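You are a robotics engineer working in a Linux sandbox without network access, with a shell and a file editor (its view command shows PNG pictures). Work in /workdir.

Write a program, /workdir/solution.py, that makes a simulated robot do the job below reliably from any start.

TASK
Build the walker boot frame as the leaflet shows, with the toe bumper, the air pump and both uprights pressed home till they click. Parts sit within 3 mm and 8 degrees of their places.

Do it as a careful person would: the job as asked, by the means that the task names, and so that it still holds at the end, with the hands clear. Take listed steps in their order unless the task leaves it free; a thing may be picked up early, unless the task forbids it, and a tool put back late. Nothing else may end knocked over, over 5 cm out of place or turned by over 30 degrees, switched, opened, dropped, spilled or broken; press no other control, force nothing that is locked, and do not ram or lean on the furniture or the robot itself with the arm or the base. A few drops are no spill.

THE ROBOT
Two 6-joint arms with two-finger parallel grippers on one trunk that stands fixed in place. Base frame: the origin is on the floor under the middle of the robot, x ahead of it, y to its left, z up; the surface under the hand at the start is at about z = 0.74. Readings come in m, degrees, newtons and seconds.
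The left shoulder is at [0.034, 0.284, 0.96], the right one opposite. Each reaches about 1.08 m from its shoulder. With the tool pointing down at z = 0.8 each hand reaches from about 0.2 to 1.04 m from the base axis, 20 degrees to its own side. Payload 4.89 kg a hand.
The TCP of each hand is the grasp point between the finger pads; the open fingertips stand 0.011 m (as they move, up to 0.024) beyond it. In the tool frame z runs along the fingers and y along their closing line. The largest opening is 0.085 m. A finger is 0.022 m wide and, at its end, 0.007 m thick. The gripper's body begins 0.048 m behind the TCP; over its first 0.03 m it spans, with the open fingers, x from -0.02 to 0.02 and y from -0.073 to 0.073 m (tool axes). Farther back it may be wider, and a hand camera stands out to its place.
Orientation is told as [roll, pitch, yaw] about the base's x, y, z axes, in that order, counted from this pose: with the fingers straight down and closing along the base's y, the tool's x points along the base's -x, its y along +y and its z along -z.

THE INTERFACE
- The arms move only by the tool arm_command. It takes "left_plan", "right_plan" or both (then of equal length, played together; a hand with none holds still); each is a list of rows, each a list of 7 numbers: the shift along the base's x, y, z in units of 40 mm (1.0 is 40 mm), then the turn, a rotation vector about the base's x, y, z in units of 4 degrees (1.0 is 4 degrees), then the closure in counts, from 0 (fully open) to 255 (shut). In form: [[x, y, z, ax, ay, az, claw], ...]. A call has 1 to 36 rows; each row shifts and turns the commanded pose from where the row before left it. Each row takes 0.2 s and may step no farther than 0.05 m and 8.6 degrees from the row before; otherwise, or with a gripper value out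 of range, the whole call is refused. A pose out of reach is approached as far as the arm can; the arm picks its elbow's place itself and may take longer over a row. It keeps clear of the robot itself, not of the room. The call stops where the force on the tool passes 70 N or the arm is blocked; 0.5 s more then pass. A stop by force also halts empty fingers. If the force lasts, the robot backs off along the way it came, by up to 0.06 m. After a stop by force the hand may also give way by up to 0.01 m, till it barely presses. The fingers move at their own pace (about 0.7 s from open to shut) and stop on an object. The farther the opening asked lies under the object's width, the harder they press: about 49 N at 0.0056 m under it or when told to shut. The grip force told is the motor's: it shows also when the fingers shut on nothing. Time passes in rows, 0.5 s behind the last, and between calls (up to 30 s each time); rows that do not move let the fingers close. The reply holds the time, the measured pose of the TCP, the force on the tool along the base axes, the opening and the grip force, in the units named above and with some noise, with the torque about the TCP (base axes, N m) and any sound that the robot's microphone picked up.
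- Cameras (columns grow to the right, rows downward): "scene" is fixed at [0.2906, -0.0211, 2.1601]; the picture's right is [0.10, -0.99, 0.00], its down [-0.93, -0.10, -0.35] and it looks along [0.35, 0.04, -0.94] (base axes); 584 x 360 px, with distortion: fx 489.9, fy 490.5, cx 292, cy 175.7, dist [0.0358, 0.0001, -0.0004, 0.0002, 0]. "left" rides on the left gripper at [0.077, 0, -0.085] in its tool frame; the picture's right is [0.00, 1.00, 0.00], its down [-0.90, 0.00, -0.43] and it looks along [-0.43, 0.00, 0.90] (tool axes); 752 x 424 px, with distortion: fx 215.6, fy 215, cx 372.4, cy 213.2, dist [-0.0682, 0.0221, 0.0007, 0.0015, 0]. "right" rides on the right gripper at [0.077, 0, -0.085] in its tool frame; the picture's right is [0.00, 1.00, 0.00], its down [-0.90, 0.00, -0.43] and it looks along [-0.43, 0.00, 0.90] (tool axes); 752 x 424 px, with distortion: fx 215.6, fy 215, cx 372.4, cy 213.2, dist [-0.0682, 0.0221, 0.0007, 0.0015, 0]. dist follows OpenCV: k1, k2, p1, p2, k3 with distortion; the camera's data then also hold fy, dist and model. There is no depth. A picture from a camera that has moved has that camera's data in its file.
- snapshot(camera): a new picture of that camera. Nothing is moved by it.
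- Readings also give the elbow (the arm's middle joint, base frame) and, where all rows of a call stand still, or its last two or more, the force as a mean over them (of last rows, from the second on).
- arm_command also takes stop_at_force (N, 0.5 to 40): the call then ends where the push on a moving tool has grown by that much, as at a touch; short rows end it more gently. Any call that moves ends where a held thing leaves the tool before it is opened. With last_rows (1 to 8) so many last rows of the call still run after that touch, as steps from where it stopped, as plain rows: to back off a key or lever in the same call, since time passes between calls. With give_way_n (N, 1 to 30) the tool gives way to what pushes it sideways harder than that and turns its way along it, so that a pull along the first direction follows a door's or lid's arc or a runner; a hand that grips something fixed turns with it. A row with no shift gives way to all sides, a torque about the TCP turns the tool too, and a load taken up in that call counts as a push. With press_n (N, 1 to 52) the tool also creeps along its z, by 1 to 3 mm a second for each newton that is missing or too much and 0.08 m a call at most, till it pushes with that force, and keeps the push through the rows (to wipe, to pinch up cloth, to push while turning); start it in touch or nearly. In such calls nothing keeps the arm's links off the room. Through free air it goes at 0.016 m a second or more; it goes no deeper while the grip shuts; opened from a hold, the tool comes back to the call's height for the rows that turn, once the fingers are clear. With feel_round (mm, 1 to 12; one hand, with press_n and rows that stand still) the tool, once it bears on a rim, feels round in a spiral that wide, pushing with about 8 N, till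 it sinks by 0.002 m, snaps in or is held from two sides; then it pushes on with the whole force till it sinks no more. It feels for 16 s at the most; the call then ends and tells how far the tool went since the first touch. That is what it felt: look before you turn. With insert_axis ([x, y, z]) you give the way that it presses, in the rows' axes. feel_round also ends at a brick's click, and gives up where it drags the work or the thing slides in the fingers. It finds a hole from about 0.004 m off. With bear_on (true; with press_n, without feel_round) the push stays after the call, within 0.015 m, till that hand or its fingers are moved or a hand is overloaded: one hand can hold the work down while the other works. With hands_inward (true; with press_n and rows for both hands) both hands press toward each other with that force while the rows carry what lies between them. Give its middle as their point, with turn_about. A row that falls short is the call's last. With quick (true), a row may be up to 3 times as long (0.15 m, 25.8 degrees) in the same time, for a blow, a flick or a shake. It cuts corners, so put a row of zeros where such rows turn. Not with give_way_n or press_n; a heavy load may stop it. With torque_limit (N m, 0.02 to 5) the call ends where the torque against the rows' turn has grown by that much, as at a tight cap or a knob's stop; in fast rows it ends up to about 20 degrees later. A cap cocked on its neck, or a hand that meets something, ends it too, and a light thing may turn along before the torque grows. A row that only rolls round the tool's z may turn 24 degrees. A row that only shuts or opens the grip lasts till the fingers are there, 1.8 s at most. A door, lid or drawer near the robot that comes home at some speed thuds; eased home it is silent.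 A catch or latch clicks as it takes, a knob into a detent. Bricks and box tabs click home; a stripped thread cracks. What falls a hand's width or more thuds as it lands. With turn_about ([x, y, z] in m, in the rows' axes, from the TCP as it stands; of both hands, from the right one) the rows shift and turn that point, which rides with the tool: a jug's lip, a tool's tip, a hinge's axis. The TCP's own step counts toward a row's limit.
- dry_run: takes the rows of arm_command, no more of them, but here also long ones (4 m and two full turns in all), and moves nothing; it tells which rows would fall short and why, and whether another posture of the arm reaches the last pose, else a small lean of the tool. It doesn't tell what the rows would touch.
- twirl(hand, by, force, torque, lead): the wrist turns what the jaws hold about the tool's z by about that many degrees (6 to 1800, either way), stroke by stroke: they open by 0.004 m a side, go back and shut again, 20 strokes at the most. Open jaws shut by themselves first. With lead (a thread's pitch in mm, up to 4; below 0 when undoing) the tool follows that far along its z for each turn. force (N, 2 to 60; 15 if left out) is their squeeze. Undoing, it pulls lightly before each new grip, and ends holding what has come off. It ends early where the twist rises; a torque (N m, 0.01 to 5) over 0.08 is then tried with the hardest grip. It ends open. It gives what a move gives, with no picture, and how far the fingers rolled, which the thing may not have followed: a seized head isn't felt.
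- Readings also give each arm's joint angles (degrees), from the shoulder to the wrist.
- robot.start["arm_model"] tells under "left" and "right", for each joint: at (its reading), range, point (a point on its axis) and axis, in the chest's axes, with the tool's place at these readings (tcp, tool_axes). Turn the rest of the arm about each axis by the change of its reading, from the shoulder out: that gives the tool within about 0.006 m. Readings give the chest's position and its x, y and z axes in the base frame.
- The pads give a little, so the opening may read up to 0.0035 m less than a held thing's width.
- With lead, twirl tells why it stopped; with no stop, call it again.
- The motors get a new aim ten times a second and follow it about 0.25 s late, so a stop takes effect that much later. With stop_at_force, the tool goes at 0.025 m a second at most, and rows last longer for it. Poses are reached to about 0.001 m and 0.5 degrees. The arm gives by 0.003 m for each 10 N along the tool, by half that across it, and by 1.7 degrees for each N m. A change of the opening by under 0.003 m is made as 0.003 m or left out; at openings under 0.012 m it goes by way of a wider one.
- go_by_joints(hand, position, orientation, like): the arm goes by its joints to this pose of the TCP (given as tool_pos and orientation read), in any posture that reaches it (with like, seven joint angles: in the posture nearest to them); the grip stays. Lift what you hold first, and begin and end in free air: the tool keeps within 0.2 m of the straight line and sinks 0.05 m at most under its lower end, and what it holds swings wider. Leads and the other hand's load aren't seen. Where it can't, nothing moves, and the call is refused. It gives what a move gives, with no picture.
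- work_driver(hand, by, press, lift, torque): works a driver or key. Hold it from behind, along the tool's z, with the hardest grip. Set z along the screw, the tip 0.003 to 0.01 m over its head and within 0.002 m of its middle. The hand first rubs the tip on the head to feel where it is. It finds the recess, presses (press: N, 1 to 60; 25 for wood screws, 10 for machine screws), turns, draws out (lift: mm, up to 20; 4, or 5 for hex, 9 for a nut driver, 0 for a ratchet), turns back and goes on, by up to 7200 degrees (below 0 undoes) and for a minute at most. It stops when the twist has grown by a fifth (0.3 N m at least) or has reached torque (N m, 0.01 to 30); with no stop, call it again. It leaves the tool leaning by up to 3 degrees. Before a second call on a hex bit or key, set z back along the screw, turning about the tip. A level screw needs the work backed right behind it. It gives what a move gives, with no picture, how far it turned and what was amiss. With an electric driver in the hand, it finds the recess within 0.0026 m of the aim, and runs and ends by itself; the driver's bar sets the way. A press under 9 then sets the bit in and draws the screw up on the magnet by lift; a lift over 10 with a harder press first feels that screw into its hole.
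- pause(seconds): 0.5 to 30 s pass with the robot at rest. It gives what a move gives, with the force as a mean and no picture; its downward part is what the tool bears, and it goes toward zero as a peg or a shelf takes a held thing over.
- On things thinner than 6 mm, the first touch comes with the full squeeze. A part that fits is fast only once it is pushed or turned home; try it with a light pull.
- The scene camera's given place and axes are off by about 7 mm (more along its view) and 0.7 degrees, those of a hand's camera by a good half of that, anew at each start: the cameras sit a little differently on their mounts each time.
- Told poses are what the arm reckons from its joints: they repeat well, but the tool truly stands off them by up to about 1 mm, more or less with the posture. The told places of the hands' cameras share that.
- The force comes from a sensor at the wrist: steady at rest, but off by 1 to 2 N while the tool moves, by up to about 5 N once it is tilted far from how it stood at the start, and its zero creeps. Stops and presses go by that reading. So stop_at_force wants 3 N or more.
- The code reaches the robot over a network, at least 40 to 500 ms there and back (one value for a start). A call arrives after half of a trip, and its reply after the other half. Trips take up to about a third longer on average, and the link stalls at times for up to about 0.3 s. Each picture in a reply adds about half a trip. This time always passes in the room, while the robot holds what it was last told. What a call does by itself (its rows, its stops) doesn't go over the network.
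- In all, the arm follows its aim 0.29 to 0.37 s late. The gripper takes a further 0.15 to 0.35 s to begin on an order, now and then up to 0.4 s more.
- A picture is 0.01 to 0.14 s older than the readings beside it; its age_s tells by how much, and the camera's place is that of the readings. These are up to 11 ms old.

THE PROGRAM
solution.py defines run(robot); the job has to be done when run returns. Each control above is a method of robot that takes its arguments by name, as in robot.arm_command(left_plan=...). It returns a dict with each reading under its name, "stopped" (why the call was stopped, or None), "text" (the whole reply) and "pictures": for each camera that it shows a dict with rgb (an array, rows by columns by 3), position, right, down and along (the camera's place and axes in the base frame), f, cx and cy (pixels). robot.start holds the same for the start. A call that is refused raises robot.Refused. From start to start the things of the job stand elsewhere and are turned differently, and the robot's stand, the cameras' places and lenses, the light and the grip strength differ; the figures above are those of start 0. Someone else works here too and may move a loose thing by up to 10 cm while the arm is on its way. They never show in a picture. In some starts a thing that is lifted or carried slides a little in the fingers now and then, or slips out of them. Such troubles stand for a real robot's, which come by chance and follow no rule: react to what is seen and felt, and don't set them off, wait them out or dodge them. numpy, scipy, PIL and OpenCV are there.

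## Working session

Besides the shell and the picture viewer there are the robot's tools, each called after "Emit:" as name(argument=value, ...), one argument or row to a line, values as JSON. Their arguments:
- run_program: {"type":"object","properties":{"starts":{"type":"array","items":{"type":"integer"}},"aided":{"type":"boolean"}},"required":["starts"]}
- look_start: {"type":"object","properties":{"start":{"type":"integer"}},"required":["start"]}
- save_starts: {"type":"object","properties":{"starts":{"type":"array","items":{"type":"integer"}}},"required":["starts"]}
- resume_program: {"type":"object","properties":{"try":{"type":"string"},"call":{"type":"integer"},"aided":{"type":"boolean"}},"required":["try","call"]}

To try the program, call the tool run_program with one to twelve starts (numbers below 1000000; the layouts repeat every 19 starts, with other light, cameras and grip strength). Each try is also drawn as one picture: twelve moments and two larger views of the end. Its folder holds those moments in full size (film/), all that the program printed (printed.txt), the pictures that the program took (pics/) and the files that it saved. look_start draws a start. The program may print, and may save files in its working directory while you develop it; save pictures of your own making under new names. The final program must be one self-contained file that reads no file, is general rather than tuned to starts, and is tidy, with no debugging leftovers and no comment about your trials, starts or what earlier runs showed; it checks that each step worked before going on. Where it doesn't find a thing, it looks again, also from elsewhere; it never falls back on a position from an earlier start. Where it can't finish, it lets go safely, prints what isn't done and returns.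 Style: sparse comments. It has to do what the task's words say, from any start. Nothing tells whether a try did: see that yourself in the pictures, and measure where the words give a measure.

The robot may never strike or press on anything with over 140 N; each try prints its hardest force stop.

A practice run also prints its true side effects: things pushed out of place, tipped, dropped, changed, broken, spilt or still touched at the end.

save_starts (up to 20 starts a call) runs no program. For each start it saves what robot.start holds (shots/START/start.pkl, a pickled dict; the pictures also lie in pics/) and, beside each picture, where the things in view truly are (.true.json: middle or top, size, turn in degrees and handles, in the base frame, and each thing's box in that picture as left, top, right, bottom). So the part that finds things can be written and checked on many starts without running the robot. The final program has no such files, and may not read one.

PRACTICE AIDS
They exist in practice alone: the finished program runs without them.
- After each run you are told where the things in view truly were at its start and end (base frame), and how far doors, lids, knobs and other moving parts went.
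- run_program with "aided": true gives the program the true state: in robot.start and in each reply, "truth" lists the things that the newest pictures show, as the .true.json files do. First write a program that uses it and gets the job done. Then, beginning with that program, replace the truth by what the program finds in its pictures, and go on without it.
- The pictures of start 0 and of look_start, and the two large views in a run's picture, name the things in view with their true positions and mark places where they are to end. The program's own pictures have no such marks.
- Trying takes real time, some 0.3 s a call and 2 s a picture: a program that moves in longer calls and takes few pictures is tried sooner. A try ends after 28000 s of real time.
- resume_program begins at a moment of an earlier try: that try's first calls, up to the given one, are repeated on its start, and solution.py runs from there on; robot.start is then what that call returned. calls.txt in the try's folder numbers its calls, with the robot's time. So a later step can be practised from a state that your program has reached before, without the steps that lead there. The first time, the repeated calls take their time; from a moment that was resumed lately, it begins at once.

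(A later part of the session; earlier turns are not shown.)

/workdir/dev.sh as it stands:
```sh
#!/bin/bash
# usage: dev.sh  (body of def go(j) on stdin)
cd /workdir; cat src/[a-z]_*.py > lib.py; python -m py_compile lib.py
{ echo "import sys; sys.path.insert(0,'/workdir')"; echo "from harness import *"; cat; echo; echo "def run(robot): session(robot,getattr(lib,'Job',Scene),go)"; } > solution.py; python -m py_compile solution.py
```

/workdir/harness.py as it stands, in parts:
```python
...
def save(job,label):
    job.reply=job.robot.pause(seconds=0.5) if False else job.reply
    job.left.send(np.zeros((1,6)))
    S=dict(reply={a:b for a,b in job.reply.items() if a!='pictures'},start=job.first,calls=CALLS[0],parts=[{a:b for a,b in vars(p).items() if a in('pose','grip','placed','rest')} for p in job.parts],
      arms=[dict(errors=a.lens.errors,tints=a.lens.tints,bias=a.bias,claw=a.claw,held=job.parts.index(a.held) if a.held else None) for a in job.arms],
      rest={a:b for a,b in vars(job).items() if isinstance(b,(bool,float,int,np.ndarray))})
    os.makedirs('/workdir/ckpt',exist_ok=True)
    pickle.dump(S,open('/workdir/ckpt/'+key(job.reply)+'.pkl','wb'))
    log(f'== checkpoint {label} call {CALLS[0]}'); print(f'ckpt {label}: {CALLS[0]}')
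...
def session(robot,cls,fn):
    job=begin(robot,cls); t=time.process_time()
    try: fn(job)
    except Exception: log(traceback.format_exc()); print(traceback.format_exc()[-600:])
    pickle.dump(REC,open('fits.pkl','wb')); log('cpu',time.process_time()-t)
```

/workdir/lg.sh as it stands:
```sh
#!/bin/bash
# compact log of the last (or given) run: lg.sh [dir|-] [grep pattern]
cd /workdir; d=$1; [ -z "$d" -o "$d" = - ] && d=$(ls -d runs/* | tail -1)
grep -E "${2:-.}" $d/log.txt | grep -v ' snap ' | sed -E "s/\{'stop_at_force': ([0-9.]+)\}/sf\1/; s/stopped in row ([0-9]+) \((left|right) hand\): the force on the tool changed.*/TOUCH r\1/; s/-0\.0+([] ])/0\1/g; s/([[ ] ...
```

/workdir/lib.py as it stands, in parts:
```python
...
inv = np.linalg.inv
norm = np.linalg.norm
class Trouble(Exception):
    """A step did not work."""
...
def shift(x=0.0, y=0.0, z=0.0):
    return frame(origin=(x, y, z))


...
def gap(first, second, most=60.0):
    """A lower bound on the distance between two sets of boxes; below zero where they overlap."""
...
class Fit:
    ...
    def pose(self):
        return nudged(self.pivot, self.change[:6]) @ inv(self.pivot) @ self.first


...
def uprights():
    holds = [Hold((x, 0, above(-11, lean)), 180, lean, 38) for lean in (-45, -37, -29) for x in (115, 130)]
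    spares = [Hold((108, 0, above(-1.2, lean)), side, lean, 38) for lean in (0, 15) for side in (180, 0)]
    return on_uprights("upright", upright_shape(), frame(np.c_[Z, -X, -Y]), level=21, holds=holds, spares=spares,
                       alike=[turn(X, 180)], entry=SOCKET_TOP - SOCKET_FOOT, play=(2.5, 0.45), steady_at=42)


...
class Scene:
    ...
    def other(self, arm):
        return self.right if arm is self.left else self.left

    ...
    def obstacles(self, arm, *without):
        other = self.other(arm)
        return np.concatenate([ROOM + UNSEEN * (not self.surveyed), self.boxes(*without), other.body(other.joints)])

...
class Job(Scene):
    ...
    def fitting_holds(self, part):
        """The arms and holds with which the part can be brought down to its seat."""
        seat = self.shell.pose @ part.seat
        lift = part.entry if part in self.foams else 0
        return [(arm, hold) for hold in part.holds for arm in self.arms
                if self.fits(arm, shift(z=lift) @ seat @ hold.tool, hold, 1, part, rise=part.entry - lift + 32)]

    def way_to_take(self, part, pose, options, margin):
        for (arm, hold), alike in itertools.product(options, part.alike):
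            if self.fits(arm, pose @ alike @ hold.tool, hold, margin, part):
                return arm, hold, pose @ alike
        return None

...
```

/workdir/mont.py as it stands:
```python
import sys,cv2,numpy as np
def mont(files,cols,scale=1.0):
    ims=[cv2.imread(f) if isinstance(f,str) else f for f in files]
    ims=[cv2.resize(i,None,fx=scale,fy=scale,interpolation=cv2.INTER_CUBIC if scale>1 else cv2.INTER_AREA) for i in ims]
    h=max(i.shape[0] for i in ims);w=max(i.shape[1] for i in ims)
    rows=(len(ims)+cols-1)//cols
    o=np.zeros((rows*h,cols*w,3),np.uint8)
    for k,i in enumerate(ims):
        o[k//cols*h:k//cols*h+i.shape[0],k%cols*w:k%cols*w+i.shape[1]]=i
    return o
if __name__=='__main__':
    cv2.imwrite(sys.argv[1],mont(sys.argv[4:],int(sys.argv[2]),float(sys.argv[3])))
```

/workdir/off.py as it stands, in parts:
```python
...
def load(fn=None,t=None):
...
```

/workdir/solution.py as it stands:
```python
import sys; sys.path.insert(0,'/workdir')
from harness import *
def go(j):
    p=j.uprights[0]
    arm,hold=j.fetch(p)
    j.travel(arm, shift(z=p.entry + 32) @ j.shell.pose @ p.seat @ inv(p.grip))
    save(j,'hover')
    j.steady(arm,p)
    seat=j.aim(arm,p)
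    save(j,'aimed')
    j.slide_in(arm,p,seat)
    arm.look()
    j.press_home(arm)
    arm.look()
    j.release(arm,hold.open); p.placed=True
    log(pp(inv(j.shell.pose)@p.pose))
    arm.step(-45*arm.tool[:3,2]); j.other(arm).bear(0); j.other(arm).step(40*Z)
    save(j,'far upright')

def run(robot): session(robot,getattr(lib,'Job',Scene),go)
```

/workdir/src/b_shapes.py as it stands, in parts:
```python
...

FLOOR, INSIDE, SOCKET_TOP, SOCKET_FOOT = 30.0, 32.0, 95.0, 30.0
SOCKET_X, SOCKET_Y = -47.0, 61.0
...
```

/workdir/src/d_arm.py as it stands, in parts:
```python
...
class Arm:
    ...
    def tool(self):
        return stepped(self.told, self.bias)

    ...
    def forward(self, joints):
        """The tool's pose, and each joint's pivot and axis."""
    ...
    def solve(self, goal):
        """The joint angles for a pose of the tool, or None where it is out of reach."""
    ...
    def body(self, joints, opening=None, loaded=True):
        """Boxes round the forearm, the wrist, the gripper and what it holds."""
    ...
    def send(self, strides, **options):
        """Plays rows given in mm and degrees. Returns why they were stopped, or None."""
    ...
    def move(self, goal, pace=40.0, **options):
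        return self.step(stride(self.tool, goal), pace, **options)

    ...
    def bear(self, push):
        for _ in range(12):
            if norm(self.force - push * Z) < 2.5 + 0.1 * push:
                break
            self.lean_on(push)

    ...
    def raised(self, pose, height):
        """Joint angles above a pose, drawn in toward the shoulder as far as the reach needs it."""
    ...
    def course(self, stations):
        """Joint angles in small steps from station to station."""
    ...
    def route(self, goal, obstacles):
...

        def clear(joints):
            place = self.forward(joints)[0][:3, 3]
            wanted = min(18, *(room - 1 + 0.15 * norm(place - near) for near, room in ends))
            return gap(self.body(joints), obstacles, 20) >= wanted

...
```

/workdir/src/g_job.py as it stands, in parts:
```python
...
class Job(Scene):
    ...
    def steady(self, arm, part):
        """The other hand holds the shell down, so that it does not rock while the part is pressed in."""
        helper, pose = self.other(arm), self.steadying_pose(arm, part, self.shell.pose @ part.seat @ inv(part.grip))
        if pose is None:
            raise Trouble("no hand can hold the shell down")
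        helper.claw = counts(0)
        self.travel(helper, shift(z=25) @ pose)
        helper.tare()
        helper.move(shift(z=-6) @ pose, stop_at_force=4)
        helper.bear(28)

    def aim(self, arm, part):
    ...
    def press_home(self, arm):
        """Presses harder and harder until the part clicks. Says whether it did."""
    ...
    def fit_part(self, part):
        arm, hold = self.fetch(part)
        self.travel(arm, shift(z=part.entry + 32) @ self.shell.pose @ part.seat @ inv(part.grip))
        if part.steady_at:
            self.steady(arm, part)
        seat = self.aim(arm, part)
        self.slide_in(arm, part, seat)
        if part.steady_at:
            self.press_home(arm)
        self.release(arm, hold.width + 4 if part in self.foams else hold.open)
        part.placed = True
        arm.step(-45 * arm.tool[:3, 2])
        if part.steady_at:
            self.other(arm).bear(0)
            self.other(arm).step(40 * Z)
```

```bash
cd /workdir && W=175 ./lg.sh | tail -52
```

```text
>> pick left far upright [131.2 0 13.0][180.0 -45.0 180.0]
#203 t369.4 R n17 [-351.9 -413.4 147.7][-0 10 -12] c128 -> [560.5 -479.6 1000.4] F[-0.2 0.7 -0.9] w42.3 g0 
#204 t375.8 L n27 [-112.6 88.1 -46.7][-36 63 152] c105 -> [772.2 214.1 823.3] F[-0.1 2.2 3.2] w50.0 g0 
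 fit[refit] far upright v[205] sup0.95 n126 tinge1.00 d[-0.53 -0.74 -0.83 -0.05 0 -0.11 0] [768.3 81.6 760.3][0 0.1 88.4]
#206 t377.5 L n1 [-0.4 -1.6 -37.0] c105 -> [772.1 212.3 785.9] F[0.4 1.6 2.6] w50.0 g0 
 fit[refit] far upright v[205, 207] sup0.93 n254 tinge1.00 d[-0.05 -0.09 -0.82 -0.03 0.01 -0.01 0] [768.3 81.5 760.2][0 0.0 88.4]
#208 t379.5 L n1 [-0.4 -0.2 -12.5] c105 sf5 -> [771.4 211.9 773.9] F[0.5 2.0 2.8] w50.0 g0 
#209 t382.4 L n3 [0 0.0 0] c165 -> [771.4 212.0 773.9] F[0.2 1.0 3.7] w38.1 g48 
#210 t383.5 L n1 [0 0.0 25.0] c165 -> [771.5 211.9 798.3] F[0 1.5 1.1] w38.1 g48 
Traceback (most recent call last):
 File "/workdir/harness.py", line 105, in session
 try: fn(job)
 ~~^^^^^
 File "solution.py", line 6, in go
 j.travel(arm, shift(z=p.entry + 32) @ j.shell.pose @ p.seat @ inv(p.grip))
 ~~~~~~~~^^^^^^^^^^^^^^^^^^^^^^^^^^^^^^^^^^^^^^^^^^^^^^^^^^^^^^^^^^^^^^^^^^
 File "/workdir/lib.py", line 899, in travel
 arm.travel(goal, self.obstacles(arm, *without))
 ~~~~~~~~~~^^^^^^^^^^^^^^^^^^^^^^^^^^^^^^^^^^^^^
 File "/workdir/lib.py", line 737, in travel
 poses = [self.forward(joints)[0] for joints in self.route(goal, obstacles)]
 ~~~~~~~~~~^^^^^^^^^^^^^^^^^
 File "/workdir/lib.py", line 734, in route
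 raise Trouble(f"the {self.name} arm finds no free way")
lib.Trouble: the left arm finds no free way
cpu 0.354505164
```

```bash
cd /workdir && python - <<'E'
s=open('harness.py').read()
s=s.replace("""    job.reply=job.robot.pause(seconds=0.5) if False else job.reply
    job.left.send(np.zeros((1,6)))
""","""    if label: job.left.send(np.zeros((1,6)))
""")
s=s.replace("""    os.makedirs('/workdir/ckpt',exist_ok=True)
""","""    if not label: return pickle.dump(S,open('crash.pkl','wb'))
    os.makedirs('/workdir/ckpt',exist_ok=True)
""")
s=s.replace("print(traceback.format_exc()[-600:])","print(traceback.format_exc()[-120:]); save(job,'')")
open('harness.py','w').write(s)
E
cat > /tmp/t.py <<'E'
import sys; sys.path.insert(0,'/workdir')
from off import *
j=load(); p=j.uprights[0]
opts=j.fitting_holds(p); arm,hold,pose=j.way_to_take(p,p.pose,opts,6)
p.pose=pose; p.grip=inv(hold.tool); arm.held=p
T0=shift(z=24)@pose@hold.tool; goal=shift(z=p.entry+32)@j.shell.pose@p.seat@hold.tool
a,b=arm.solve(T0),arm.solve(goal)
print(arm.joints,arm.opening,j.right.joints)
obs=j.obstacles(arm)
for level in (0,30,60):
    L=goal[2,3]+level
    up,dn=[[arm.raised(q,h) for h in np.arange(L-q[2,3],5,-60)] for q in (T0,goal)]
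    c=arm.course([a,*up[::-1],*dn,b]); print(np.array([gap(arm.body(q,38),obs) for q in c]))
B=arm.body(a,38)
for i in range(len(B)):
    g=[gap(B[i:i+1],obs[k:k+1]) for k in range(len(obs))]
    if min(g)<25: print(i,np.argmin(g),min(g),obs[np.argmin(g)][:3,3])
E
python /tmp/t.py
```

```text
[ 10.9  62.2  34.6  97.1  90.4 -67.1] 0.0 [ 14.6  65.3  34.1 109.7  91.5   2.6]
[12.8 12.9 18.  27.3 56.7 60.  60.  60.  60.  60.  60.  60.  60.  52.9 37.2 21.7  6.9  0.7  7.4 22.9 23.8 26.9 25.7 17.  21.5 32.5]
[12.8 12.4 18.8 27.2 57.3 60.  60.  60.  60.  60.  60.  60.  60.  60.  60.  60.  47.  36.8 30.7 29.3 35.2 40.5 51.9 41.4 42.2 51.5 60.  32.5]
[12.8 12.9 18.  27.3 56.7 60.  60.  60.  60.  60.  60.  60.  60.  60.  60.  60.  60.  60.  60.  60.  56.8 60.  60.  60.  60.  60.  60.  60.  60.  32.5]
6 3 23.195311481784216 [897.4  66.5 754.1]
7 3 21.42169380950719 [897.4  66.5 754.1]
8 4 21.604985221599435 [865.9 221.3 779.2]
9 23 12.84586518360436 [865.6 223.2 816.5]
10 35 23.56036701224121 [730.7  39.3 744.4]
11 27 24.659622460140945 [696.  201.2 759.3]
16 6 18.639374379900318 [825.7 113.1 787.1]
17 36 21.94099051800979 [738.3 239.1 754.2]
18 36 21.91092120082667 [738.3 239.1 754.2]
```

```bash
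cd /workdir && python - <<'E'
s=open('src/d_arm.py').read()
a=s.index("        def clear(joints):"); b=s.index("        raise Trouble(f\"the {self.name} arm finds no free way\")")
s=s[:a]+'''        def clear(joints, margin):
            place = self.forward(joints)[0][:3, 3]
            wanted = min(margin, *(room - 1 + 0.2 * max(0, norm(place - near) - 60) for near, room in ends))
            return gap(self.body(joints), obstacles, 20) >= wanted

        low, high = sorted((self.tool[2, 3], goal[2, 3]))
        for margin, level in itertools.product((18, 9, 4), [low, *(high + np.array([0, 30, 60, 110, 170, 240]))]):
            up, down = ([self.raised(pose, height) for height in np.arange(level - pose[2, 3], 5, -60)]
                        for pose in (self.tool, goal))
            if all(joints is not None for joints in up + down):
                course = self.course([start, *up[::-1], *down, end])
                halves = [(a + b) / 2 for a, b in zip(course, course[1:])]
                if all(clear(joints, margin) for joints in course[1:-1] + halves):
                    return course
'''+s[b:]
open('src/d_arm.py','w').write(s)
E
sed -n '3,$p' solution.py | head -n -2 > /tmp/go.txt; ./dev.sh < /tmp/go.txt
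```

```text
(no output)
```

Emit:
resume_program(
  try="runs/018_start0",
  call=202,
)

```text
start 0: the program ran to its end; ended at 462 s after 60 calls; force stops 0; side effects: none; picture: runs/021_start0/film.png
truly, at the start (base frame, m): boot shell middle [0.902, 0.089, 0.787], turned -94.0 degrees; foam insole middle [0.726, -0.091, 0.762], turned -91.0 degrees; green heel wedge middle [0.802, 0.469, 0.744], turned -98.0 degrees; yellow heel wedge middle [0.906, 0.406, 0.744], turned -115.0 degrees; red heel wedge middle [0.688, 0.439, 0.744], turned -67.0 degrees; wide strap guide middle [0.683, -0.346, 0.754], turned -108.0 degrees; narrow strap guide middle [0.793, -0.314, 0.754], turned -74.0 degrees; upright tip middle [0.961, -0.21, 0.752], turned -101.0 degrees; wide strap guide middle [0.74, -0.333, 0.754], turned -92.0 degrees; narrow strap guide middle [0.852, -0.345, 0.754], turned -102.0 degrees; upright tip middle [0.932, -0.364, 0.752], turned -125.0 degrees; toe bumper middle [0.884, -0.169, 0.758], turned -96.0 degrees; air pump middle [1.047, 0.268, 0.757], turned -98.0 degrees; boot upright middle [0.695, 0.19, 0.761], turned -1.0 degrees; boot upright middle [0.771, 0.188, 0.761], turned -1.0 degrees; boot parts board middle [0.73, 0.042, 0.749], turned -91.0 degrees
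truly, at the end (base frame, m): boot shell middle [0.896, 0.081, 0.787], turned -78.0 degrees; foam insole middle [0.898, 0.074, 0.776], turned -78.0 degrees; green heel wedge middle [0.887, 0.124, 0.784], turned -78.0 degrees; yellow heel wedge middle [0.884, 0.137, 0.793], turned -77.0 degrees; red heel wedge middle [0.881, 0.149, 0.802], turned -78.0 degrees; upright tip middle [0.961, -0.21, 0.752], turned -101.0 degrees; narrow strap guide middle [0.852, -0.345, 0.754], turned -102.0 degrees; upright tip middle [0.932, -0.364, 0.752], turned -125.0 degrees; toe bumper middle [0.926, -0.064, 0.79], turned -79.0 degrees; air pump middle [0.865, 0.224, 0.817], turned -176.0 degrees; boot upright middle [0.695, 0.19, 0.761], turned -1.0 degrees; boot upright middle [0.946, 0.139, 0.893], turned -78.0 degrees; boot parts board middle [0.73, 0.042, 0.749], turned -91.0 degrees; walker boot leaflet middle [1.108, -0.256, 0.873], turned -88.0 degrees
ckpt hover: 212
ckpt aimed: 225
ckpt far upright: 262
```

```bash
cd /workdir && W=175 ./lg.sh | tail -n +10
```

```text
#211 t389.9 L n27 [160.4 -78.0 199.1][71 -68 -55] c165 -> [932.4 134.1 998.1] F[-1.9 -1.5 0] w38.1 g48 
#212 t391.1 L n1 [0 0.0 0] c165 -> [932.6 134.5 997.6] F[-2.6 -1.2 0] w38.1 g48 
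== checkpoint hover call 212
>> steady left far upright
#213 t397.0 R n19 [339.5 505.8 -168.9][18 -25 70] c255 -> [899.9 26.5 832.5] F[-1.4 -0.2 0.3] w0.0 g38 
#214 t399.4 R n1 [0.3 0.4 -32.4] c255 sf4 -> [900.2 26.4 804.5] F[-1.9 0.3 0.5] w0.0 g38 TOUCH 
#215 t400.6 R n1 [0.3 1.0 -3.9] c255 -> [900.1 26.7 803.6] F[-3.2 -1.9 5.1] w0.0 g39 
#216 t401.8 R n1 [0.1 0.7 -3.9] c255 -> [900.4 26.9 802.7] F[-6.7 -4.9 10.0] w0.0 g40 
#217 t403.0 R n1 [-0.4 0.2 -4.0] c255 -> [900.3 27.0 802.3] F[-6.7 -5.3 15.5] w0.0 g38 
#218 t404.2 R n1 [-0.7 -0.2 -3.5] c255 -> [900.2 26.8 802.3] F[-4.0 -4.7 19.7] w0.0 g39 
#219 t405.4 R n1 [-0.3 -0.4 -2.3] c255 -> [900.2 26.8 802.1] F[-4.4 -2.7 24.7] w0.0 g40 
#220 t406.5 R n1 [-0.5 -0.3 -0.9] c255 -> [900.3 26.8 802.1] F[-4.5 -3.0 24.8] w0.0 g39 
#221 t407.7 R n1 [-0.5 -0.4 -0.8] c255 -> [900.2 26.8 802.0] F[-1.9 -2.3 26.0] w0.0 g39 
>> aim left far upright
 fit[grip] far upright v[222] sup0.90 n126 tinge0.39 d[0.30 -0.18 0.92 -0.12 0.28 -0.01 0] [944.3 137.4 866.0][17.5 -89.1 -6.1]
 fit[refit] shell v[222] sup0.92 n207 tinge0.05 d[-0.61 1.81 -1.19 0.09 -0.09 0.25 0] [895.9 81.1 739.5][0.1 -0.2 -78.4]
#223 t410.4 L n1 [-0.6 2.8 -24.8][-0 -1 0] c165 -> [932.4 137.4 972.8] F[-2.6 -1.8 0.4] w38.1 g48 other[-2 -2 26]
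 fit[grip] far upright v[224] sup0.89 n126 tinge0.29 d[-0.08 0.03 0.21 -0.09 0.30 -0.13 0] [947.1 139.1 840.8][-64.3 -89.6 75.9]
 fit[refit] shell v[222, 224] sup0.90 n370 tinge-0.03 d[-0.35 -0.10 -0.05 0.06 -0.18 0.12 0] [896.0 81.1 739.6][0.2 -0.1 -78.3]
#225 t412.0 L n1 [0 0.0 0] c165 -> [932.4 137.3 972.9] F[-2.6 -1.8 0.5] w38.1 g48 other[-2 -2 26]
== checkpoint aimed call 225
>> slide_in left far upright 
#226 t413.3 L n1 [-1.9 -0.1 -3.3] c165 -> [930.3 137.1 969.0] F[-2.7 -1.9 0.5] w38.1 g48 other[-2 -2 26]
#227 t416.9 L n2 [0.4 0 -70.4] c165 sf8 -> [930.9 136.8 917.6] F[-3.2 -1.5 3.4] w38.1 g48 TOUCH other[-5 -1 6]
#228 t418.0 L n1 [-0.4 1.1 2.5] c165 -> [930.7 137.7 919.0] F[-2.1 -3.9 -1.0] w38.1 g48 other[-6 -1 5]
#229 t419.5 L n1 [-0.1 0.1 -20.4] c165 sf8 -> [930.8 138.1 917.6] F[-2.1 -3.1 1.8] w38.1 g48 TOUCH 
#230 t420.6 L n1 [0 -1.7 2.5][1 0 -0] c165 -> [931.0 136.5 919.0] F[-1.2 -2.6 -1.1] w38.1 g48 
#231 t422.0 L n1 [-0.1 -0.2 -20.4] c165 sf8 -> [931.2 136.5 917.7] F[-1.5 -2.6 2.5] w38.1 g48 TOUCH 
#232 t423.2 L n1 [-0.9 2.1 2.5][-1 -0 -0] c165 -> [930.1 138.0 918.4] F[-1.4 -3.7 -0.9] w38.1 g48 
#233 t424.7 L n1 [0.3 0.6 -19.8] c165 sf8 -> [930.1 138.5 917.2] F[-1.6 -2.0 2.0] w38.1 g48 TOUCH 
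#234 t425.9 L n1 [0.8 -2.9 2.5] c165 -> [931.0 136.7 919.0] F[-0.6 -0.2 -1.4] w38.1 g48 
#235 t427.3 L n1 [0 -1.1 -20.4] c165 sf8 -> [930.7 136.0 917.5] F[-2.5 -1.2 1.7] w38.1 g48 TOUCH 
#236 t428.6 L n1 [-0.5 3.4 2.5][-1 -0 -0] c165 -> [930.3 139.3 919.3] F[-2.2 -2.1 0.7] w38.1 g48 
#237 t430.2 L n1 [-0.1 0 -20.7][1 -0 0] c165 sf8 -> [930.3 139.1 917.5] F[-2.3 -1.8 2.2] w38.1 g48 TOUCH 
#238 t431.3 L n1 [0.8 -4.2 2.5] c165 -> [931.4 135.6 918.7] F[-2.0 0.9 0] w38.1 g48 
#239 t432.9 L n1 [-0.2 -0.8 -20.1][-1 -0 -0] c165 sf8 -> [931.0 135.1 917.3] F[-1.7 -1.0 2.8] w38.1 g48 TOUCH 
#240 t434.1 L n1 [-1.0 5.0 2.5][-1 0 -0] c165 -> [930.1 139.5 918.8] F[-0.5 -3.0 -1.2] w38.1 g48 
#241 t435.6 L n1 [0 0.6 -20.2][1 -0 0] c165 sf8 -> [930.1 139.7 917.5] F[-2.3 -2.7 1.5] w38.1 g48 TOUCH 
#242 t436.8 L n1 [1.2 -5.6 2.5][1 -0 0] c165 -> [931.1 135.4 918.8] F[-2.1 1.2 -0.4] w38.1 g48 
#243 t438.2 L n1 [0.2 -1.3 -20.2][-1 -0 -0] c165 sf8 -> [931.2 134.8 917.5] F[-2.4 -1.1 2.2] w38.1 g48 TOUCH 
<< slide_in 15.890620579950419
>> press_home left
#245 t439.8 L n1 [0.9 0.3 -2.4] c165 -> [931.6 135.2 917.4] F[-5.2 0.9 4.3] w38.1 g48 
#246 t441.0 L n1 [0.1 0.6 -2.2] c165 -> [931.2 135.6 917.2] F[-3.7 -0.8 7.4] w38.1 g48 
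#247 t442.2 L n1 [0.5 0.3 -2.3] c165 -> [931.6 135.8 917.0] F[-5.0 -0.6 11.8] w38.1 g48 
#248 t443.4 L n1 [0.2 0.3 -2.2] c165 -> [931.9 135.8 916.9] F[-5.2 -0.7 14.6] w38.1 g48 
#249 t444.6 L n1 [0.1 0.3 -2.2] c165 -> [932.1 135.9 916.8] F[-5.4 -0.6 17.5] w38.1 g48 
#250 t445.9 L n1 [0.1 0.3 -2.2] c165 -> [932.5 136.4 915.9] F[-3.3 -0.7 18.8] w38.1 g48 {'heard': 'snap'} 
#251 t447.1 L n1 [-1.4 -0.1 3.8] c165 -> [932.4 136.4 915.9] F[-0.2 -1.3 12.9] w38.1 g48 
#252 t448.3 L n1 [-0.4 -0.1 3.1] c165 -> [932.4 136.4 915.9] F[0.3 -1.7 8.6] w38.1 g48 
#253 t449.5 L n1 [0.1 -0.1 1.9] c165 -> [932.4 136.4 915.9] F[0 -1.6 5.3] w38.1 g48 
#254 t450.6 L n1 [0.3 0 1.0] c165 -> [932.4 136.4 916.0] F[0.1 -1.8 3.7] w38.1 g47 
#255 t451.8 L n1 [0.4 0 0.6] c165 -> [932.4 136.4 916.0] F[0 -1.6 3.6] w38.1 g48 
#256 t453.0 L n1 [0.4 0 0.6] c165 -> [932.5 136.4 916.0] F[-2.1 -1.6 3.4] w38.1 g48 
#257 t454.3 L n1 [-0.1 0 0.7] c165 -> [932.5 136.4 916.0] F[-2.6 -1.6 1.6] w38.1 g48 
<< press_home True
#259 t457.9 L n3 [0 0.0 0] c105 -> [931.3 136.2 916.1] F[-2.4 -1.5 1.1] w50.0 g0 
[-46.5 63.3 44.4][147.5 -89.6 -57.6]
#260 t459.3 L n2 [-31.5 -6.3 31.5] c105 -> [900.3 130.0 948.1] F[-2.8 -2.0 0.5] w50.0 g0 
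#261 t460.5 R n1 [0 0.0 40.0] c255 -> [899.9 26.7 844.5] F[-2.5 0.1 0] w0.0 g38 
#262 t461.7 L n1 [0 0.0 0] c105 -> [900.3 129.8 948.1] F[-2.4 -2.2 0.8] w50.0 g0 
== checkpoint far upright call 262
cpu 0.8127711970000001
```

```bash
cd /workdir && python fv.py - 420 3 222 224 258
```

```text
(no output)
```

View /workdir/v/a.png

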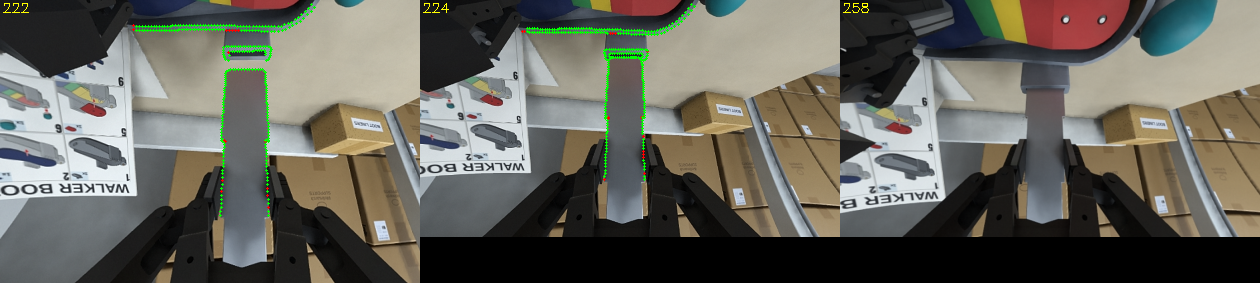

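```bash
cd /workdir && sed -i 's/SOCKET_FOOT = 30.0, 32.0, 95.0, 30.0/SOCKET_FOOT = 30.0, 32.0, 95.0, 45.5/' src/b_shapes.py && python - <<'E'
s=open('src/g_job.py').read()
s=s.replace("""        helper.move(shift(z=-6) @ pose, stop_at_force=4)
        helper.bear(28)
""","""        helper.move(shift(z=-6) @ pose, stop_at_force=4)
        helper.bear(12)
""")
s=s.replace("""        if part.steady_at:
            self.press_home(arm)
""","""        if part.steady_at:
            self.other(arm).bear(28)
            self.press_home(arm)
""")
open('src/g_job.py','w').write(s)
E
./dev.sh <<'E'
def go(j):
    for p in [j.uprights[1],*j.guides[:2]]:
        j.fit_part(p); log(pp(inv(j.shell.pose@p.seat)@p.pose)); save(j,p.name)
E
```

```text
(no output)
```

Emit:
resume_program(
  try="runs/021_start0",
  call=262,
)

```text
start 0: the program ran to its end; ended at 638 s after 100 calls; force stops 0; side effects: none; picture: runs/022_start0/film.png
truly, at the start (base frame, m): boot shell middle [0.902, 0.089, 0.787], turned -94.0 degrees; foam insole middle [0.726, -0.091, 0.762], turned -91.0 degrees; green heel wedge middle [0.802, 0.469, 0.744], turned -98.0 degrees; yellow heel wedge middle [0.906, 0.406, 0.744], turned -115.0 degrees; red heel wedge middle [0.688, 0.439, 0.744], turned -67.0 degrees; wide strap guide middle [0.683, -0.346, 0.754], turned -108.0 degrees; narrow strap guide middle [0.793, -0.314, 0.754], turned -74.0 degrees; upright tip middle [0.961, -0.21, 0.752], turned -101.0 degrees; wide strap guide middle [0.74, -0.333, 0.754], turned -92.0 degrees; narrow strap guide middle [0.852, -0.345, 0.754], turned -102.0 degrees; upright tip middle [0.932, -0.364, 0.752], turned -125.0 degrees; toe bumper middle [0.884, -0.169, 0.758],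 turned -96.0 degrees; air pump middle [1.047, 0.268, 0.757], turned -98.0 degrees; boot upright middle [0.695, 0.19, 0.761], turned -1.0 degrees; boot upright middle [0.771, 0.188, 0.761], turned -1.0 degrees; boot parts board middle [0.73, 0.042, 0.749], turned -91.0 degrees
truly, at the end (base frame, m): boot shell middle [0.895, 0.082, 0.787], turned -78.0 degrees; foam insole middle [0.897, 0.075, 0.776], turned -78.0 degrees; green heel wedge middle [0.887, 0.124, 0.784], turned -78.0 degrees; yellow heel wedge middle [0.883, 0.137, 0.793], turned -78.0 degrees; red heel wedge middle [0.881, 0.15, 0.802], turned -78.0 degrees; wide strap guide middle [0.827, 0.113, 0.949], turned -77.0 degrees; narrow strap guide middle [0.793, -0.314, 0.754], turned -74.0 degrees; upright tip middle [0.961, -0.21, 0.752], turned -101.0 degrees; wide strap guide middle [0.946, 0.139, 0.884], turned -78.0 degrees; narrow strap guide middle [0.852, -0.345, 0.754], turned -102.0 degrees; upright tip middle [0.932, -0.364, 0.752], turned -125.0 degrees; toe bumper middle [0.925, -0.063, 0.79], turned -79.0 degrees; air pump middle [0.866, 0.225, 0.817], turned -176.0 degrees; boot upright middle [0.826, 0.115, 0.893], turned -78.0 degrees; boot upright middle [0.946, 0.139, 0.893], turned -79.0 degrees; boot parts board middle [0.73, 0.042, 0.749], turned -91.0 degrees
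ckpt near upright: 313
ckpt far wide guide: 330
ckpt near wide guide: 362
```

```bash
cd /workdir && W=165 ./lg.sh | cut -c1-165
```

```text
>> fit_part near upright
>> pick left near upright [131.2 0 13.0][180.0 -45.0 180.0]
#263 t466.6 R n19 [-339.4 -506.5 155.3][-19 26 -70] c255 -> [560.1 -479.4 1000.2] F[-0.3 1.0 -1.8] w0.0 g38 
#264 t472.3 L n23 [-204.5 85.1 -125.4][-71 69 56] c105 -> [695.9 214.8 822.0] F[0.2 1.5 2.9] w50.0 g0 
 fit[refit] far upright v[265] sup0.92 n124 tinge1.00 d[-0.23 0.06 -0.60 -0.01 0.01 -0.06 0] [692.4 83.8 760.4][0 0.0 88.4]
#266 t473.9 L n1 [0 -0.2 -36.0] c105 -> [696.2 214.6 786.6] F[0 2.0 3.0] w50.0 g0 
 fit[refit] far upright v[265, 267] sup0.89 n252 tinge1.00 d[-0.09 -0.37 -0.58 -0.04 0.01 -0.06 0] [692.2 83.4 760.5][0 0.0 88.3]
#268 t476.0 L n1 [-0.1 -0.4 -13.0] c105 sf5 -> [696.1 214.1 773.5] F[-0.4 1.8 2.9] w50.0 g0 
#269 t478.9 L n3 [0 0.0 0] c165 -> [696.1 214.2 773.5] F[-0.7 2.3 2.8] w38.1 g48 
#270 t480.0 L n1 [0 0.0 25.0] c165 -> [695.2 213.9 798.4] F[-0.4 1.8 1.2] w38.1 g48 
#271 t486.6 L n27 [118.3 -101.9 199.3][69 -68 -56] c165 -> [813.6 111.6 997.8] F[-3.5 -1.7 0.5] w38.1 g48 
>> steady left near upright
#272 t491.7 R n20 [342.0 511.8 -168.9][12 -17 71] c255 -> [902.2 32.5 831.3] F[-0.9 0 -0.1] w0.0 g38 
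#273 t494.0 R n1 [0.2 -0.1 -31.1] c255 sf4 -> [902.4 32.1 804.5] F[-2.2 -0.1 0.2] w0.0 g39 TOUCH 
#274 t495.3 R n1 [0 0.6 -3.9] c255 -> [902.5 32.1 803.9] F[-3.0 -2.1 3.3] w0.0 g38 
#275 t496.5 R n1 [-0.2 0 -2.8] c255 -> [902.8 32.1 803.3] F[-3.9 -2.6 6.6] w0.0 g39 
#276 t497.7 R n1 [-0.5 -0.2 -1.6] c255 -> [902.8 32.1 803.0] F[-4.1 -0.8 8.9] w0.0 g40 
#277 t498.9 R n1 [-0.5 0 -0.9] c255 -> [902.7 32.1 802.9] F[-1.8 -2.0 10.3] w0.0 g39 
>> aim left near upright
 fit[grip] far upright v[278] sup0.86 n126 tinge0.67 d[-0.04 -0.16 0.80 0.12 0.16 -0.32 0.01] [826.9 112.8 866.1][-65.1 -89.3 76.7]
 fit[refit] shell v[278] sup0.90 n271 tinge-0.40 d[-0.43 -0.30 -0.18 0.18 0.03 0 0] [896.1 81.1 739.5][0 0 -78.1]
#279 t500.7 L n1 [-0.4 0.1 -24.6][1 -0 0] c165 -> [813.1 111.6 972.8] F[-2.7 -1.4 0.6] w38.1 g48 other[-2 -2 10]
 fit[grip] far upright v[280] sup0.87 n126 tinge0.66 d[-0.43 0 0.47 0.07 0.34 0.12 0.01] [825.9 113.9 840.6][-10.2 -89.4 21.7]
 fit[refit] shell v[278, 280] sup0.83 n471 tinge-0.45 d[-2.14 0.31 -1.13 0.19 -0.12 -0.33 0] [897.4 82.2 737.7][0.1 0.3 -78.0]
>> slide_in left near upright 
#281 t502.6 L n1 [0.5 -0.5 -4.9][1 -1 1] c165 -> [813.8 111.4 968.1] F[-2.9 -1.9 0] w38.1 g48 other[-2 -2 10]
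#282 t506.1 L n2 [-0.2 0 -55.7] c165 sf8 -> [813.5 110.7 917.2] F[-2.2 -1.8 2.3] w38.1 g48 TOUCH 
<< slide_in 1.8139699019566453
#283 t507.3 R n1 [0.1 0.7 -3.9] c255 -> [902.8 32.3 803.0] F[-6.7 -3.1 7.3] w0.0 g39 
#284 t508.5 R n1 [-0.4 0.3 -4.0] c255 -> [902.6 32.3 802.5] F[-4.8 -3.0 12.7] w0.0 g39 
#285 t509.7 R n1 [-0.3 0.2 -4.0] c255 -> [902.7 32.3 802.2] F[-6.3 -3.3 18.6] w0.0 g39 
#286 t510.9 R n1 [-0.8 -0.2 -2.8] c255 -> [902.6 32.3 802.1] F[-4.7 -3.1 22.8] w0.0 g39 
#287 t512.1 R n1 [-0.6 -0.4 -1.5] c255 -> [902.5 32.3 802.0] F[-2.8 -2.3 23.7] w0.0 g39 
>> press_home left
#288 t513.2 L n1 [0.9 0.1 -2.4] c165 -> [813.3 111.2 917.1] F[-3.2 -1.8 5.3] w38.1 g48 other[-2 -2 23]
#289 t514.4 L n1 [0.6 0.1 -2.4] c165 -> [814.0 111.2 917.0] F[-4.8 -1.8 8.6] w38.1 g48 other[-2 -2 23]
#290 t515.6 L n1 [0.2 0.1 -2.2] c165 -> [813.8 111.0 916.9] F[-4.6 -1.6 12.0] w38.1 g48 other[-2 -2 23]
#291 t516.8 L n1 [0.3 0.1 -2.2] c165 -> [814.2 111.0 917.0] F[-5.3 -1.2 16.0] w38.1 g48 other[-1 -2 23]
#292 t518.0 L n1 [0.1 0.2 -2.2] c165 -> [814.3 111.3 916.9] F[-6.3 -1.8 18.7] w38.1 g48 other[-1 -2 23]
#293 t519.1 L n1 [-0.2 0 -2.1] c165 -> [813.9 111.2 915.8] F[-6.5 -0.1 20.4] w38.1 g48 {'heard': 'snap'} other[-1 -2 23]
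#294 t520.3 L n1 [-1.8 -0.1 3.6] c165 -> [813.7 111.3 915.8] F[-1.0 -3.0 15.2] w38.1 g48 other[-1 -2 23]
#295 t521.5 L n1 [-0.9 -0.5 3.7] c165 -> [813.7 111.3 915.8] F[1.8 -1.8 8.1] w38.1 g48 other[-2 -2 24]
#296 t522.7 L n1 [0.6 -0.1 1.6] c165 -> [813.8 111.2 915.9] F[-1.1 -1.5 6.3] w38.1 g48 other[-2 -2 24]
#297 t523.9 L n1 [-0.1 -0.1 1.4] c165 -> [813.8 111.3 915.9] F[-0.8 -1.5 3.9] w38.1 g48 other[-2 -2 24]
#298 t525.0 L n1 [0.2 0 0.7] c165 -> [813.8 111.3 915.9] F[-0.8 -1.7 3.8] w38.1 g48 other[-2 -2 24]
#299 t526.3 L n1 [0.2 -0.1 0.7] c165 -> [813.8 111.3 915.9] F[-0.1 -1.3 2.7] w38.1 g48 other[-2 -2 24]
#300 t527.5 L n1 [0.5 0 0.3] c165 -> [813.8 111.3 915.9] F[-0.4 -1.3 3.0] w38.1 g48 other[-2 -2 24]
#301 t528.8 L n1 [0.4 0 0.4] c165 -> [814.0 111.3 916.0] F[-3.9 -1.2 -0.7] w38.1 g48 other[-2 -2 24]
<< press_home True
#302 t531.7 L n3 [0 0.0 0] c105 -> [814.7 111.5 915.0] F[-3.1 -1.7 1.1] w50.0 g0 other[-2 -2 24]
#303 t533.3 L n2 [-31.4 -7.1 31.4] c105 -> [783.0 104.2 946.2] F[-2.5 -1.6 1.6] w50.0 g0 other[-2 -2 24]
#304 t534.5 R n1 [-0.4 -0.8 3.9] c255 -> [902.6 32.6 802.2] F[-0.4 0.2 17.9] w0.0 g40 
#305 t535.7 R n1 [-0.2 -0.6 3.9] c255 -> [902.6 32.5 802.5] F[1.3 2.8 13.2] w0.0 g39 
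#306 t536.9 R n1 [0.1 -0.2 4.0] c255 -> [902.5 32.5 803.0] F[3.0 3.4 7.3] w0.0 g38 
#307 t538.1 R n1 [0.6 0.3 2.2] c255 -> [901.7 32.3 803.6] F[1.3 2.2 4.3] w0.0 g38 
#308 t539.3 R n1 [0.3 0.2 1.3] c255 -> [901.7 32.3 804.0] F[0.8 1.1 2.9] w0.0 g38 
#309 t540.5 R n1 [0.3 0.1 0.9] c255 -> [901.7 32.3 804.0] F[-2.3 0.1 2.7] w0.0 g38 
#310 t541.6 R n1 [-0.3 -0.1 1.0] c255 -> [901.6 31.9 804.2] F[-1.7 0.1 2.4] w0.0 g38 
#311 t542.8 R n1 [-0.2 -0.1 0.9] c255 -> [900.9 31.9 804.7] F[-0.6 0.2 1.1] w0.0 g38 
#312 t544.0 R n1 [0 0.0 40.0] c255 -> [900.6 31.9 844.5] F[-2.0 -0.5 -0.5] w0.0 g38 
[0.8 -0.6 -1.7][0.2 -0.6 0.2]
#313 t546.1 L n1 [0 0.0 0] c105 -> [783.7 104.4 947.4] F[-2.5 -1.8 0.7] w50.0 g0 
== checkpoint near upright call 313
>> fit_part far wide guide
>> pick left far wide guide [-22.7 0 28.9][180.0 34.0 180.0]
#314 t551.2 R n19 [-339.9 -511.7 155.7][-12 18 -71] c255 -> [560.5 -479.7 999.7] F[-0.5 1.2 -0.5] w0.0 g38 
#315 t558.0 L n28 [-45.2 -413.2 -128.7][1 21 -103] c171 -> [738.0 -309.5 818.9] F[-0.8 1.7 1.9] w28.0 g0 
 fit[refit] far wide guide v[316] sup0.87 n112 tinge1.00 d[2.99 -1.35 -1.17 0.07 0.01 -0.15 0] [740.3 -333.3 738.8][0 0.1 -92.4]
#317 t559.7 L n1 [3.2 -1.1 -37.5] c171 -> [741.3 -310.3 781.3] F[0 1.6 1.7] w28.0 g0 
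 fit[refit] far wide guide v[316, 318] sup0.89 n161 tinge1.00 d[0.01 0.38 -0.85 0.12 0.01 0.03 0] [740.3 -333.0 739.1][0 0.1 -92.3]
#319 t561.6 L n1 [-0.3 -0.2 -12.9] c171 sf5 -> [741.3 -310.8 768.4] F[-0.4 1.8 2.2] w28.0 g0 
#320 t563.8 L n3 [0 0.0 0] c231 -> [741.2 -310.9 768.4] F[-0.4 1.6 2.3] w16.1 g33 
#321 t565.0 L n1 [0 0.0 25.0] c231 -> [740.2 -310.2 793.2] F[0 1.9 1.7] w16.1 g34 
#322 t570.6 L n22 [202.1 471.8 266.8][0 -0 14] c231 -> [943.3 161.9 1059.8] F[-0.5 1.2 2.0] w16.1 g33 
>> aim left far wide guide
 fit[grip] far wide guide v[323] sup0.84 n36 tinge1.00 d[-0.09 -0.28 -0.24 -0.31 0.03 0.31 -0.01] [948.2 139.9 1031.2][0.7 0.6 -78.1]
 fit[refit] shell v[323] sup0.82 n276 tinge-0.46 d[0.47 -1.12 -0.84 0.13 0 -0.22 0] [896.4 81.4 739.0][0.1 0 -78.2]
 fit[aim] far upright v[323] sup0.78 n136 tinge0.49 d[0.11 -0.02 0.15 -0.06 0.07 0.03 0] [946.2 139.9 784.8][-159.0 -89.9 170.8]
#324 t572.3 L n1 [-1.8 0.3 -24.6][-1 1 -0] c231 -> [940.5 161.1 1035.8] F[-0.3 1.7 1.8] w16.1 g33 
 fit[grip] far wide guide v[325] sup0.85 n36 tinge1.00 d[-0.04 -0.10 0.05 -0.24 0 0.26 -0.01] [945.1 139.2 1006.9][0.4 -0.4 -78.3]
 fit[refit] shell v[323, 325] sup0.82 n572 tinge-0.33 d[0.19 -0.48 -1.06 0.22 0.05 -0.04 0] [896.3 81.4 738.7][0.2 0.1 -78.2]
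 fit[aim] far upright v[323, 325] sup0.73 n236 tinge0.47 d[-0.17 -0.13 -0.22 -0.05 0.01 0.03 0] [946.5 139.7 784.3][172.6 -89.8 -160.9]
>> slide_in left far wide guide 
#326 t574.0 L n1 [0.8 0 -4.4] c231 -> [942.3 161.3 1030.7] F[-0.2 2.0 2.4] w16.1 g33 
#327 t580.5 L n4 [-0.5 0 -135.3] c231 sf4 -> [941.6 161.4 898.4] F[-0.3 1.4 3.7] w16.1 g33 TOUCH 
<< slide_in 0.04840167933851752
#328 t582.6 L n3 [0 0.0 0] c171 -> [941.6 161.4 898.4] F[-0.6 1.9 2.5] w28.0 g0 
#329 t584.0 L n2 [-4.6 24.6 37.4] c171 -> [937.4 186.0 936.1] F[-1.0 2.0 2.1] w28.0 g0 
[-0.1 0 -0.2][-0.3 0.1 -0.1]
#330 t585.2 L n1 [0 0.0 0] c171 -> [937.5 185.9 935.9] F[-0.5 1.8 1.8] w28.0 g0 
== checkpoint far wide guide call 330
>> fit_part near wide guide
>> pick left near wide guide [-17.7 0 28.3][180.0 40.0 180.0]
#331 t592.1 L n27 [-250.6 -515.0 -117.7][-6 -0 -30] c171 -> [686.5 -329.1 818.2] F[0.3 1.7 2.1] w28.0 g0 
 fit[refit] far wide guide v[332] sup0.90 n112 tinge1.00 d[1.54 -0.59 -1.00 0.11 -0.03 0.15 0] [683.3 -346.4 739.0][0 0.1 -107.8]
#333 t593.7 L n1 [2.1 -0.9 -37.8] c171 -> [688.6 -329.2 781.2] F[-0.1 2.2 2.0] w28.0 g0 
 fit[refit] far wide guide v[332, 334] sup0.90 n148 tinge0.99 d[0.14 0.41 -0.53 0.15 -0.04 -0.01 0] [683.4 -345.9 739.5][0 0.2 -107.8]
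#335 t595.9 L n1 [0.3 -0.2 -12.9] c171 sf5 -> [688.6 -330.0 768.0] F[0.1 2.1 2.8] w28.0 g0 
#336 t598.1 L n3 [0 0.0 0] c231 -> [688.5 -330.0 767.9] F[0 2.3 2.7] w16.1 g34 
#337 t599.3 L n1 [0 0.0 25.0] c231 -> [688.8 -330.0 792.6] F[0 2.9 0.8] w16.1 g34 
#338 t604.7 L n22 [134.2 461.1 266.8][-0 -0 30] c231 -> [822.9 131.1 1059.1] F[-0.4 1.8 2.1] w16.1 g34 
>> aim left near wide guide
 fit[grip] far wide guide v[339] sup0.82 n36 tinge1.00 d[0.63 -0.14 -0.34 0.01 -0.07 -0.12 -0.01] [826.5 115.4 1031.1][0.2 0.1 -78.2]
 fit[refit] shell v[339] sup0.81 n266 tinge-0.21 d[0.08 -0.36 -0.79 0.08 0 0.02 0] [896.0 81.2 739.3][0.1 0 -78.2]
 fit[aim] far upright v[339] sup0.80 n136 tinge-0.27 d[0.49 0.26 -0.17 0.61 0.01 0.12 0] [826.7 115.0 785.2][-121.4 -89.9 133.8]
#340 t606.4 L n1 [0 -0.2 -24.0][-0 0 1] c231 -> [822.8 131.0 1035.8] F[0.1 2.2 2.7] w16.1 g34 
 fit[grip] far wide guide v[341] sup0.85 n36 tinge1.00 d[-0.19 0.02 0.19 0 0.02 -0.01 -0.01] [826.6 114.6 1007.8][0.1 -0.4 -77.7]
 fit[refit] shell v[339, 341] sup0.82 n538 tinge-0.17 d[0.04 -0.16 -1.07 0.18 -0.02 -0.03 0] [896.1 81.1 739.1][0.2 0 -78.2]
 fit[aim] far upright v[339, 341] sup0.79 n237 tinge-0.30 d[0.35 0.41 -0.30 0.95 0.05 0.20 0] [826.9 115.1 784.8][-121.5 -89.7 134.3]
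>> slide_in left near wide guide 
#342 t608.1 L n1 [-0.5 1.1 -4.9] c231 -> [822.8 132.0 1030.7] F[-0.4 2.2 3.1] w16.1 g34 
#343 t612.1 L n4 [-0.1 -0.3 -135.8] c231 sf4 -> [822.9 131.7 962.8] F[-0.9 1.9 3.4] w16.1 g34 TOUCH 
#344 t613.3 L n1 [-0.6 0.9 2.5] c231 -> [821.9 132.8 965.4] F[-0.3 2.3 2.2] w16.1 g34 
#345 t614.6 L n2 [0.6 -0.4 -70.5] c231 sf4 -> [822.0 132.3 962.5] F[0.2 2.4 4.2] w16.1 g34 TOUCH 
#346 t615.8 L n1 [0.7 -1.2 2.5] c231 -> [822.7 131.5 965.0] F[-0.5 1.9 2.0] w16.1 g33 
#347 t617.2 L n2 [0.2 -0.6 -70.1] c231 sf4 -> [822.9 131.7 962.9] F[-0.6 2.2 3.7] w16.1 g34 TOUCH 
#348 t618.6 L n1 [-0.8 1.7 2.5] c231 -> [821.7 133.2 965.1] F[0.1 1.8 2.4] w16.1 g33 
#349 t620.0 L n2 [0.7 0 -70.2] c231 sf4 -> [821.6 132.9 962.1] F[-0.3 2.0 3.4] w16.1 g34 TOUCH 
#350 t621.2 L n1 [1.2 -2.5 2.5][1 0 -0] c231 -> [822.6 131.0 964.2] F[-0.1 1.8 2.2] w16.1 g33 
#351 t622.6 L n2 [0.4 -0.8 -69.3][-1 -0 0] c231 sf4 -> [822.8 130.8 962.5] F[-0.8 1.9 2.9] w16.1 g33 TOUCH 
#352 t623.8 L n1 [-0.8 3.3 2.5][-1 -0 0] c231 -> [822.3 134.3 965.2] F[-1.0 1.0 1.8] w16.1 g33 
#353 t625.3 L n2 [-0.1 -0.4 -70.3] c231 sf4 -> [822.2 134.0 962.7] F[-0.5 1.4 4.1] w16.1 g33 TOUCH 
#354 t626.5 L n1 [0.8 -4.4 2.5] c231 -> [822.7 129.2 964.7] F[-0.3 2.3 2.0] w16.1 g34 
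#355 t627.8 L n2 [0.5 0.2 -69.8] c231 sf4 -> [822.7 129.3 963.1] F[0.1 2.0 3.6] w16.1 g34 TOUCH 
#356 t629.0 L n1 [-0.9 5.6 2.5] c231 -> [822.2 135.9 965.8] F[-0.1 2.0 2.5] w16.1 g33 {'heard': 'pop'} 
#357 t630.5 L n2 [-0.2 -1.3 -70.9] c231 sf4 -> [822.1 134.8 962.1] F[-0.4 1.6 3.6] w16.1 g33 TOUCH {'heard': 'snap'} 
#358 t631.7 L n1 [1.1 -5.9 2.5] c231 -> [823.1 129.6 964.0] F[-0.8 2.5 2.4] w16.1 g34 
#359 t633.0 L n2 [0.3 -0.9 -69.1] c231 sf4 -> [823.0 129.6 963.0] F[-0.8 1.9 3.7] w16.1 g34 TOUCH 
<< slide_in 65.1174464118442
#360 t635.0 L n3 [0 0.0 0] c171 -> [823.0 129.6 963.0] F[-0.4 2.0 2.6] w28.0 g0 
#361 t636.4 L n2 [-6.3 28.2 34.5] c171 -> [816.9 157.6 997.3] F[-0.7 2.0 2.4] w28.0 g0 
[1.3 0.3 65.4][-0.3 0 1.0]
#362 t637.6 L n1 [0 0.0 0] c171 -> [817.0 157.6 997.6] F[-0.2 1.9 2.5] w28.0 g0 
== checkpoint near wide guide call 362
cpu 2.512220256
```

```bash
cd /workdir && ls runs/022_start0/film; python fv.py - 400 4 323 325 339 341; grep -n -A3 -E '^(356|357)' runs/022_start0/calls.txt | cut -c1-400 | head
```

```text
00_364s.png
01_384s.png
02_404s.png
03_426s.png
04_449s.png
05_474s.png
06_499s.png
07_526s.png
08_558s.png
09_592s.png
10_624s.png
11_638s.png
356:356 629.0 s arm_command
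357:357 630.5 s arm_command
358-358 631.7 s arm_command
359-359 633.0 s arm_command
360-360 635.0 s arm_command
```

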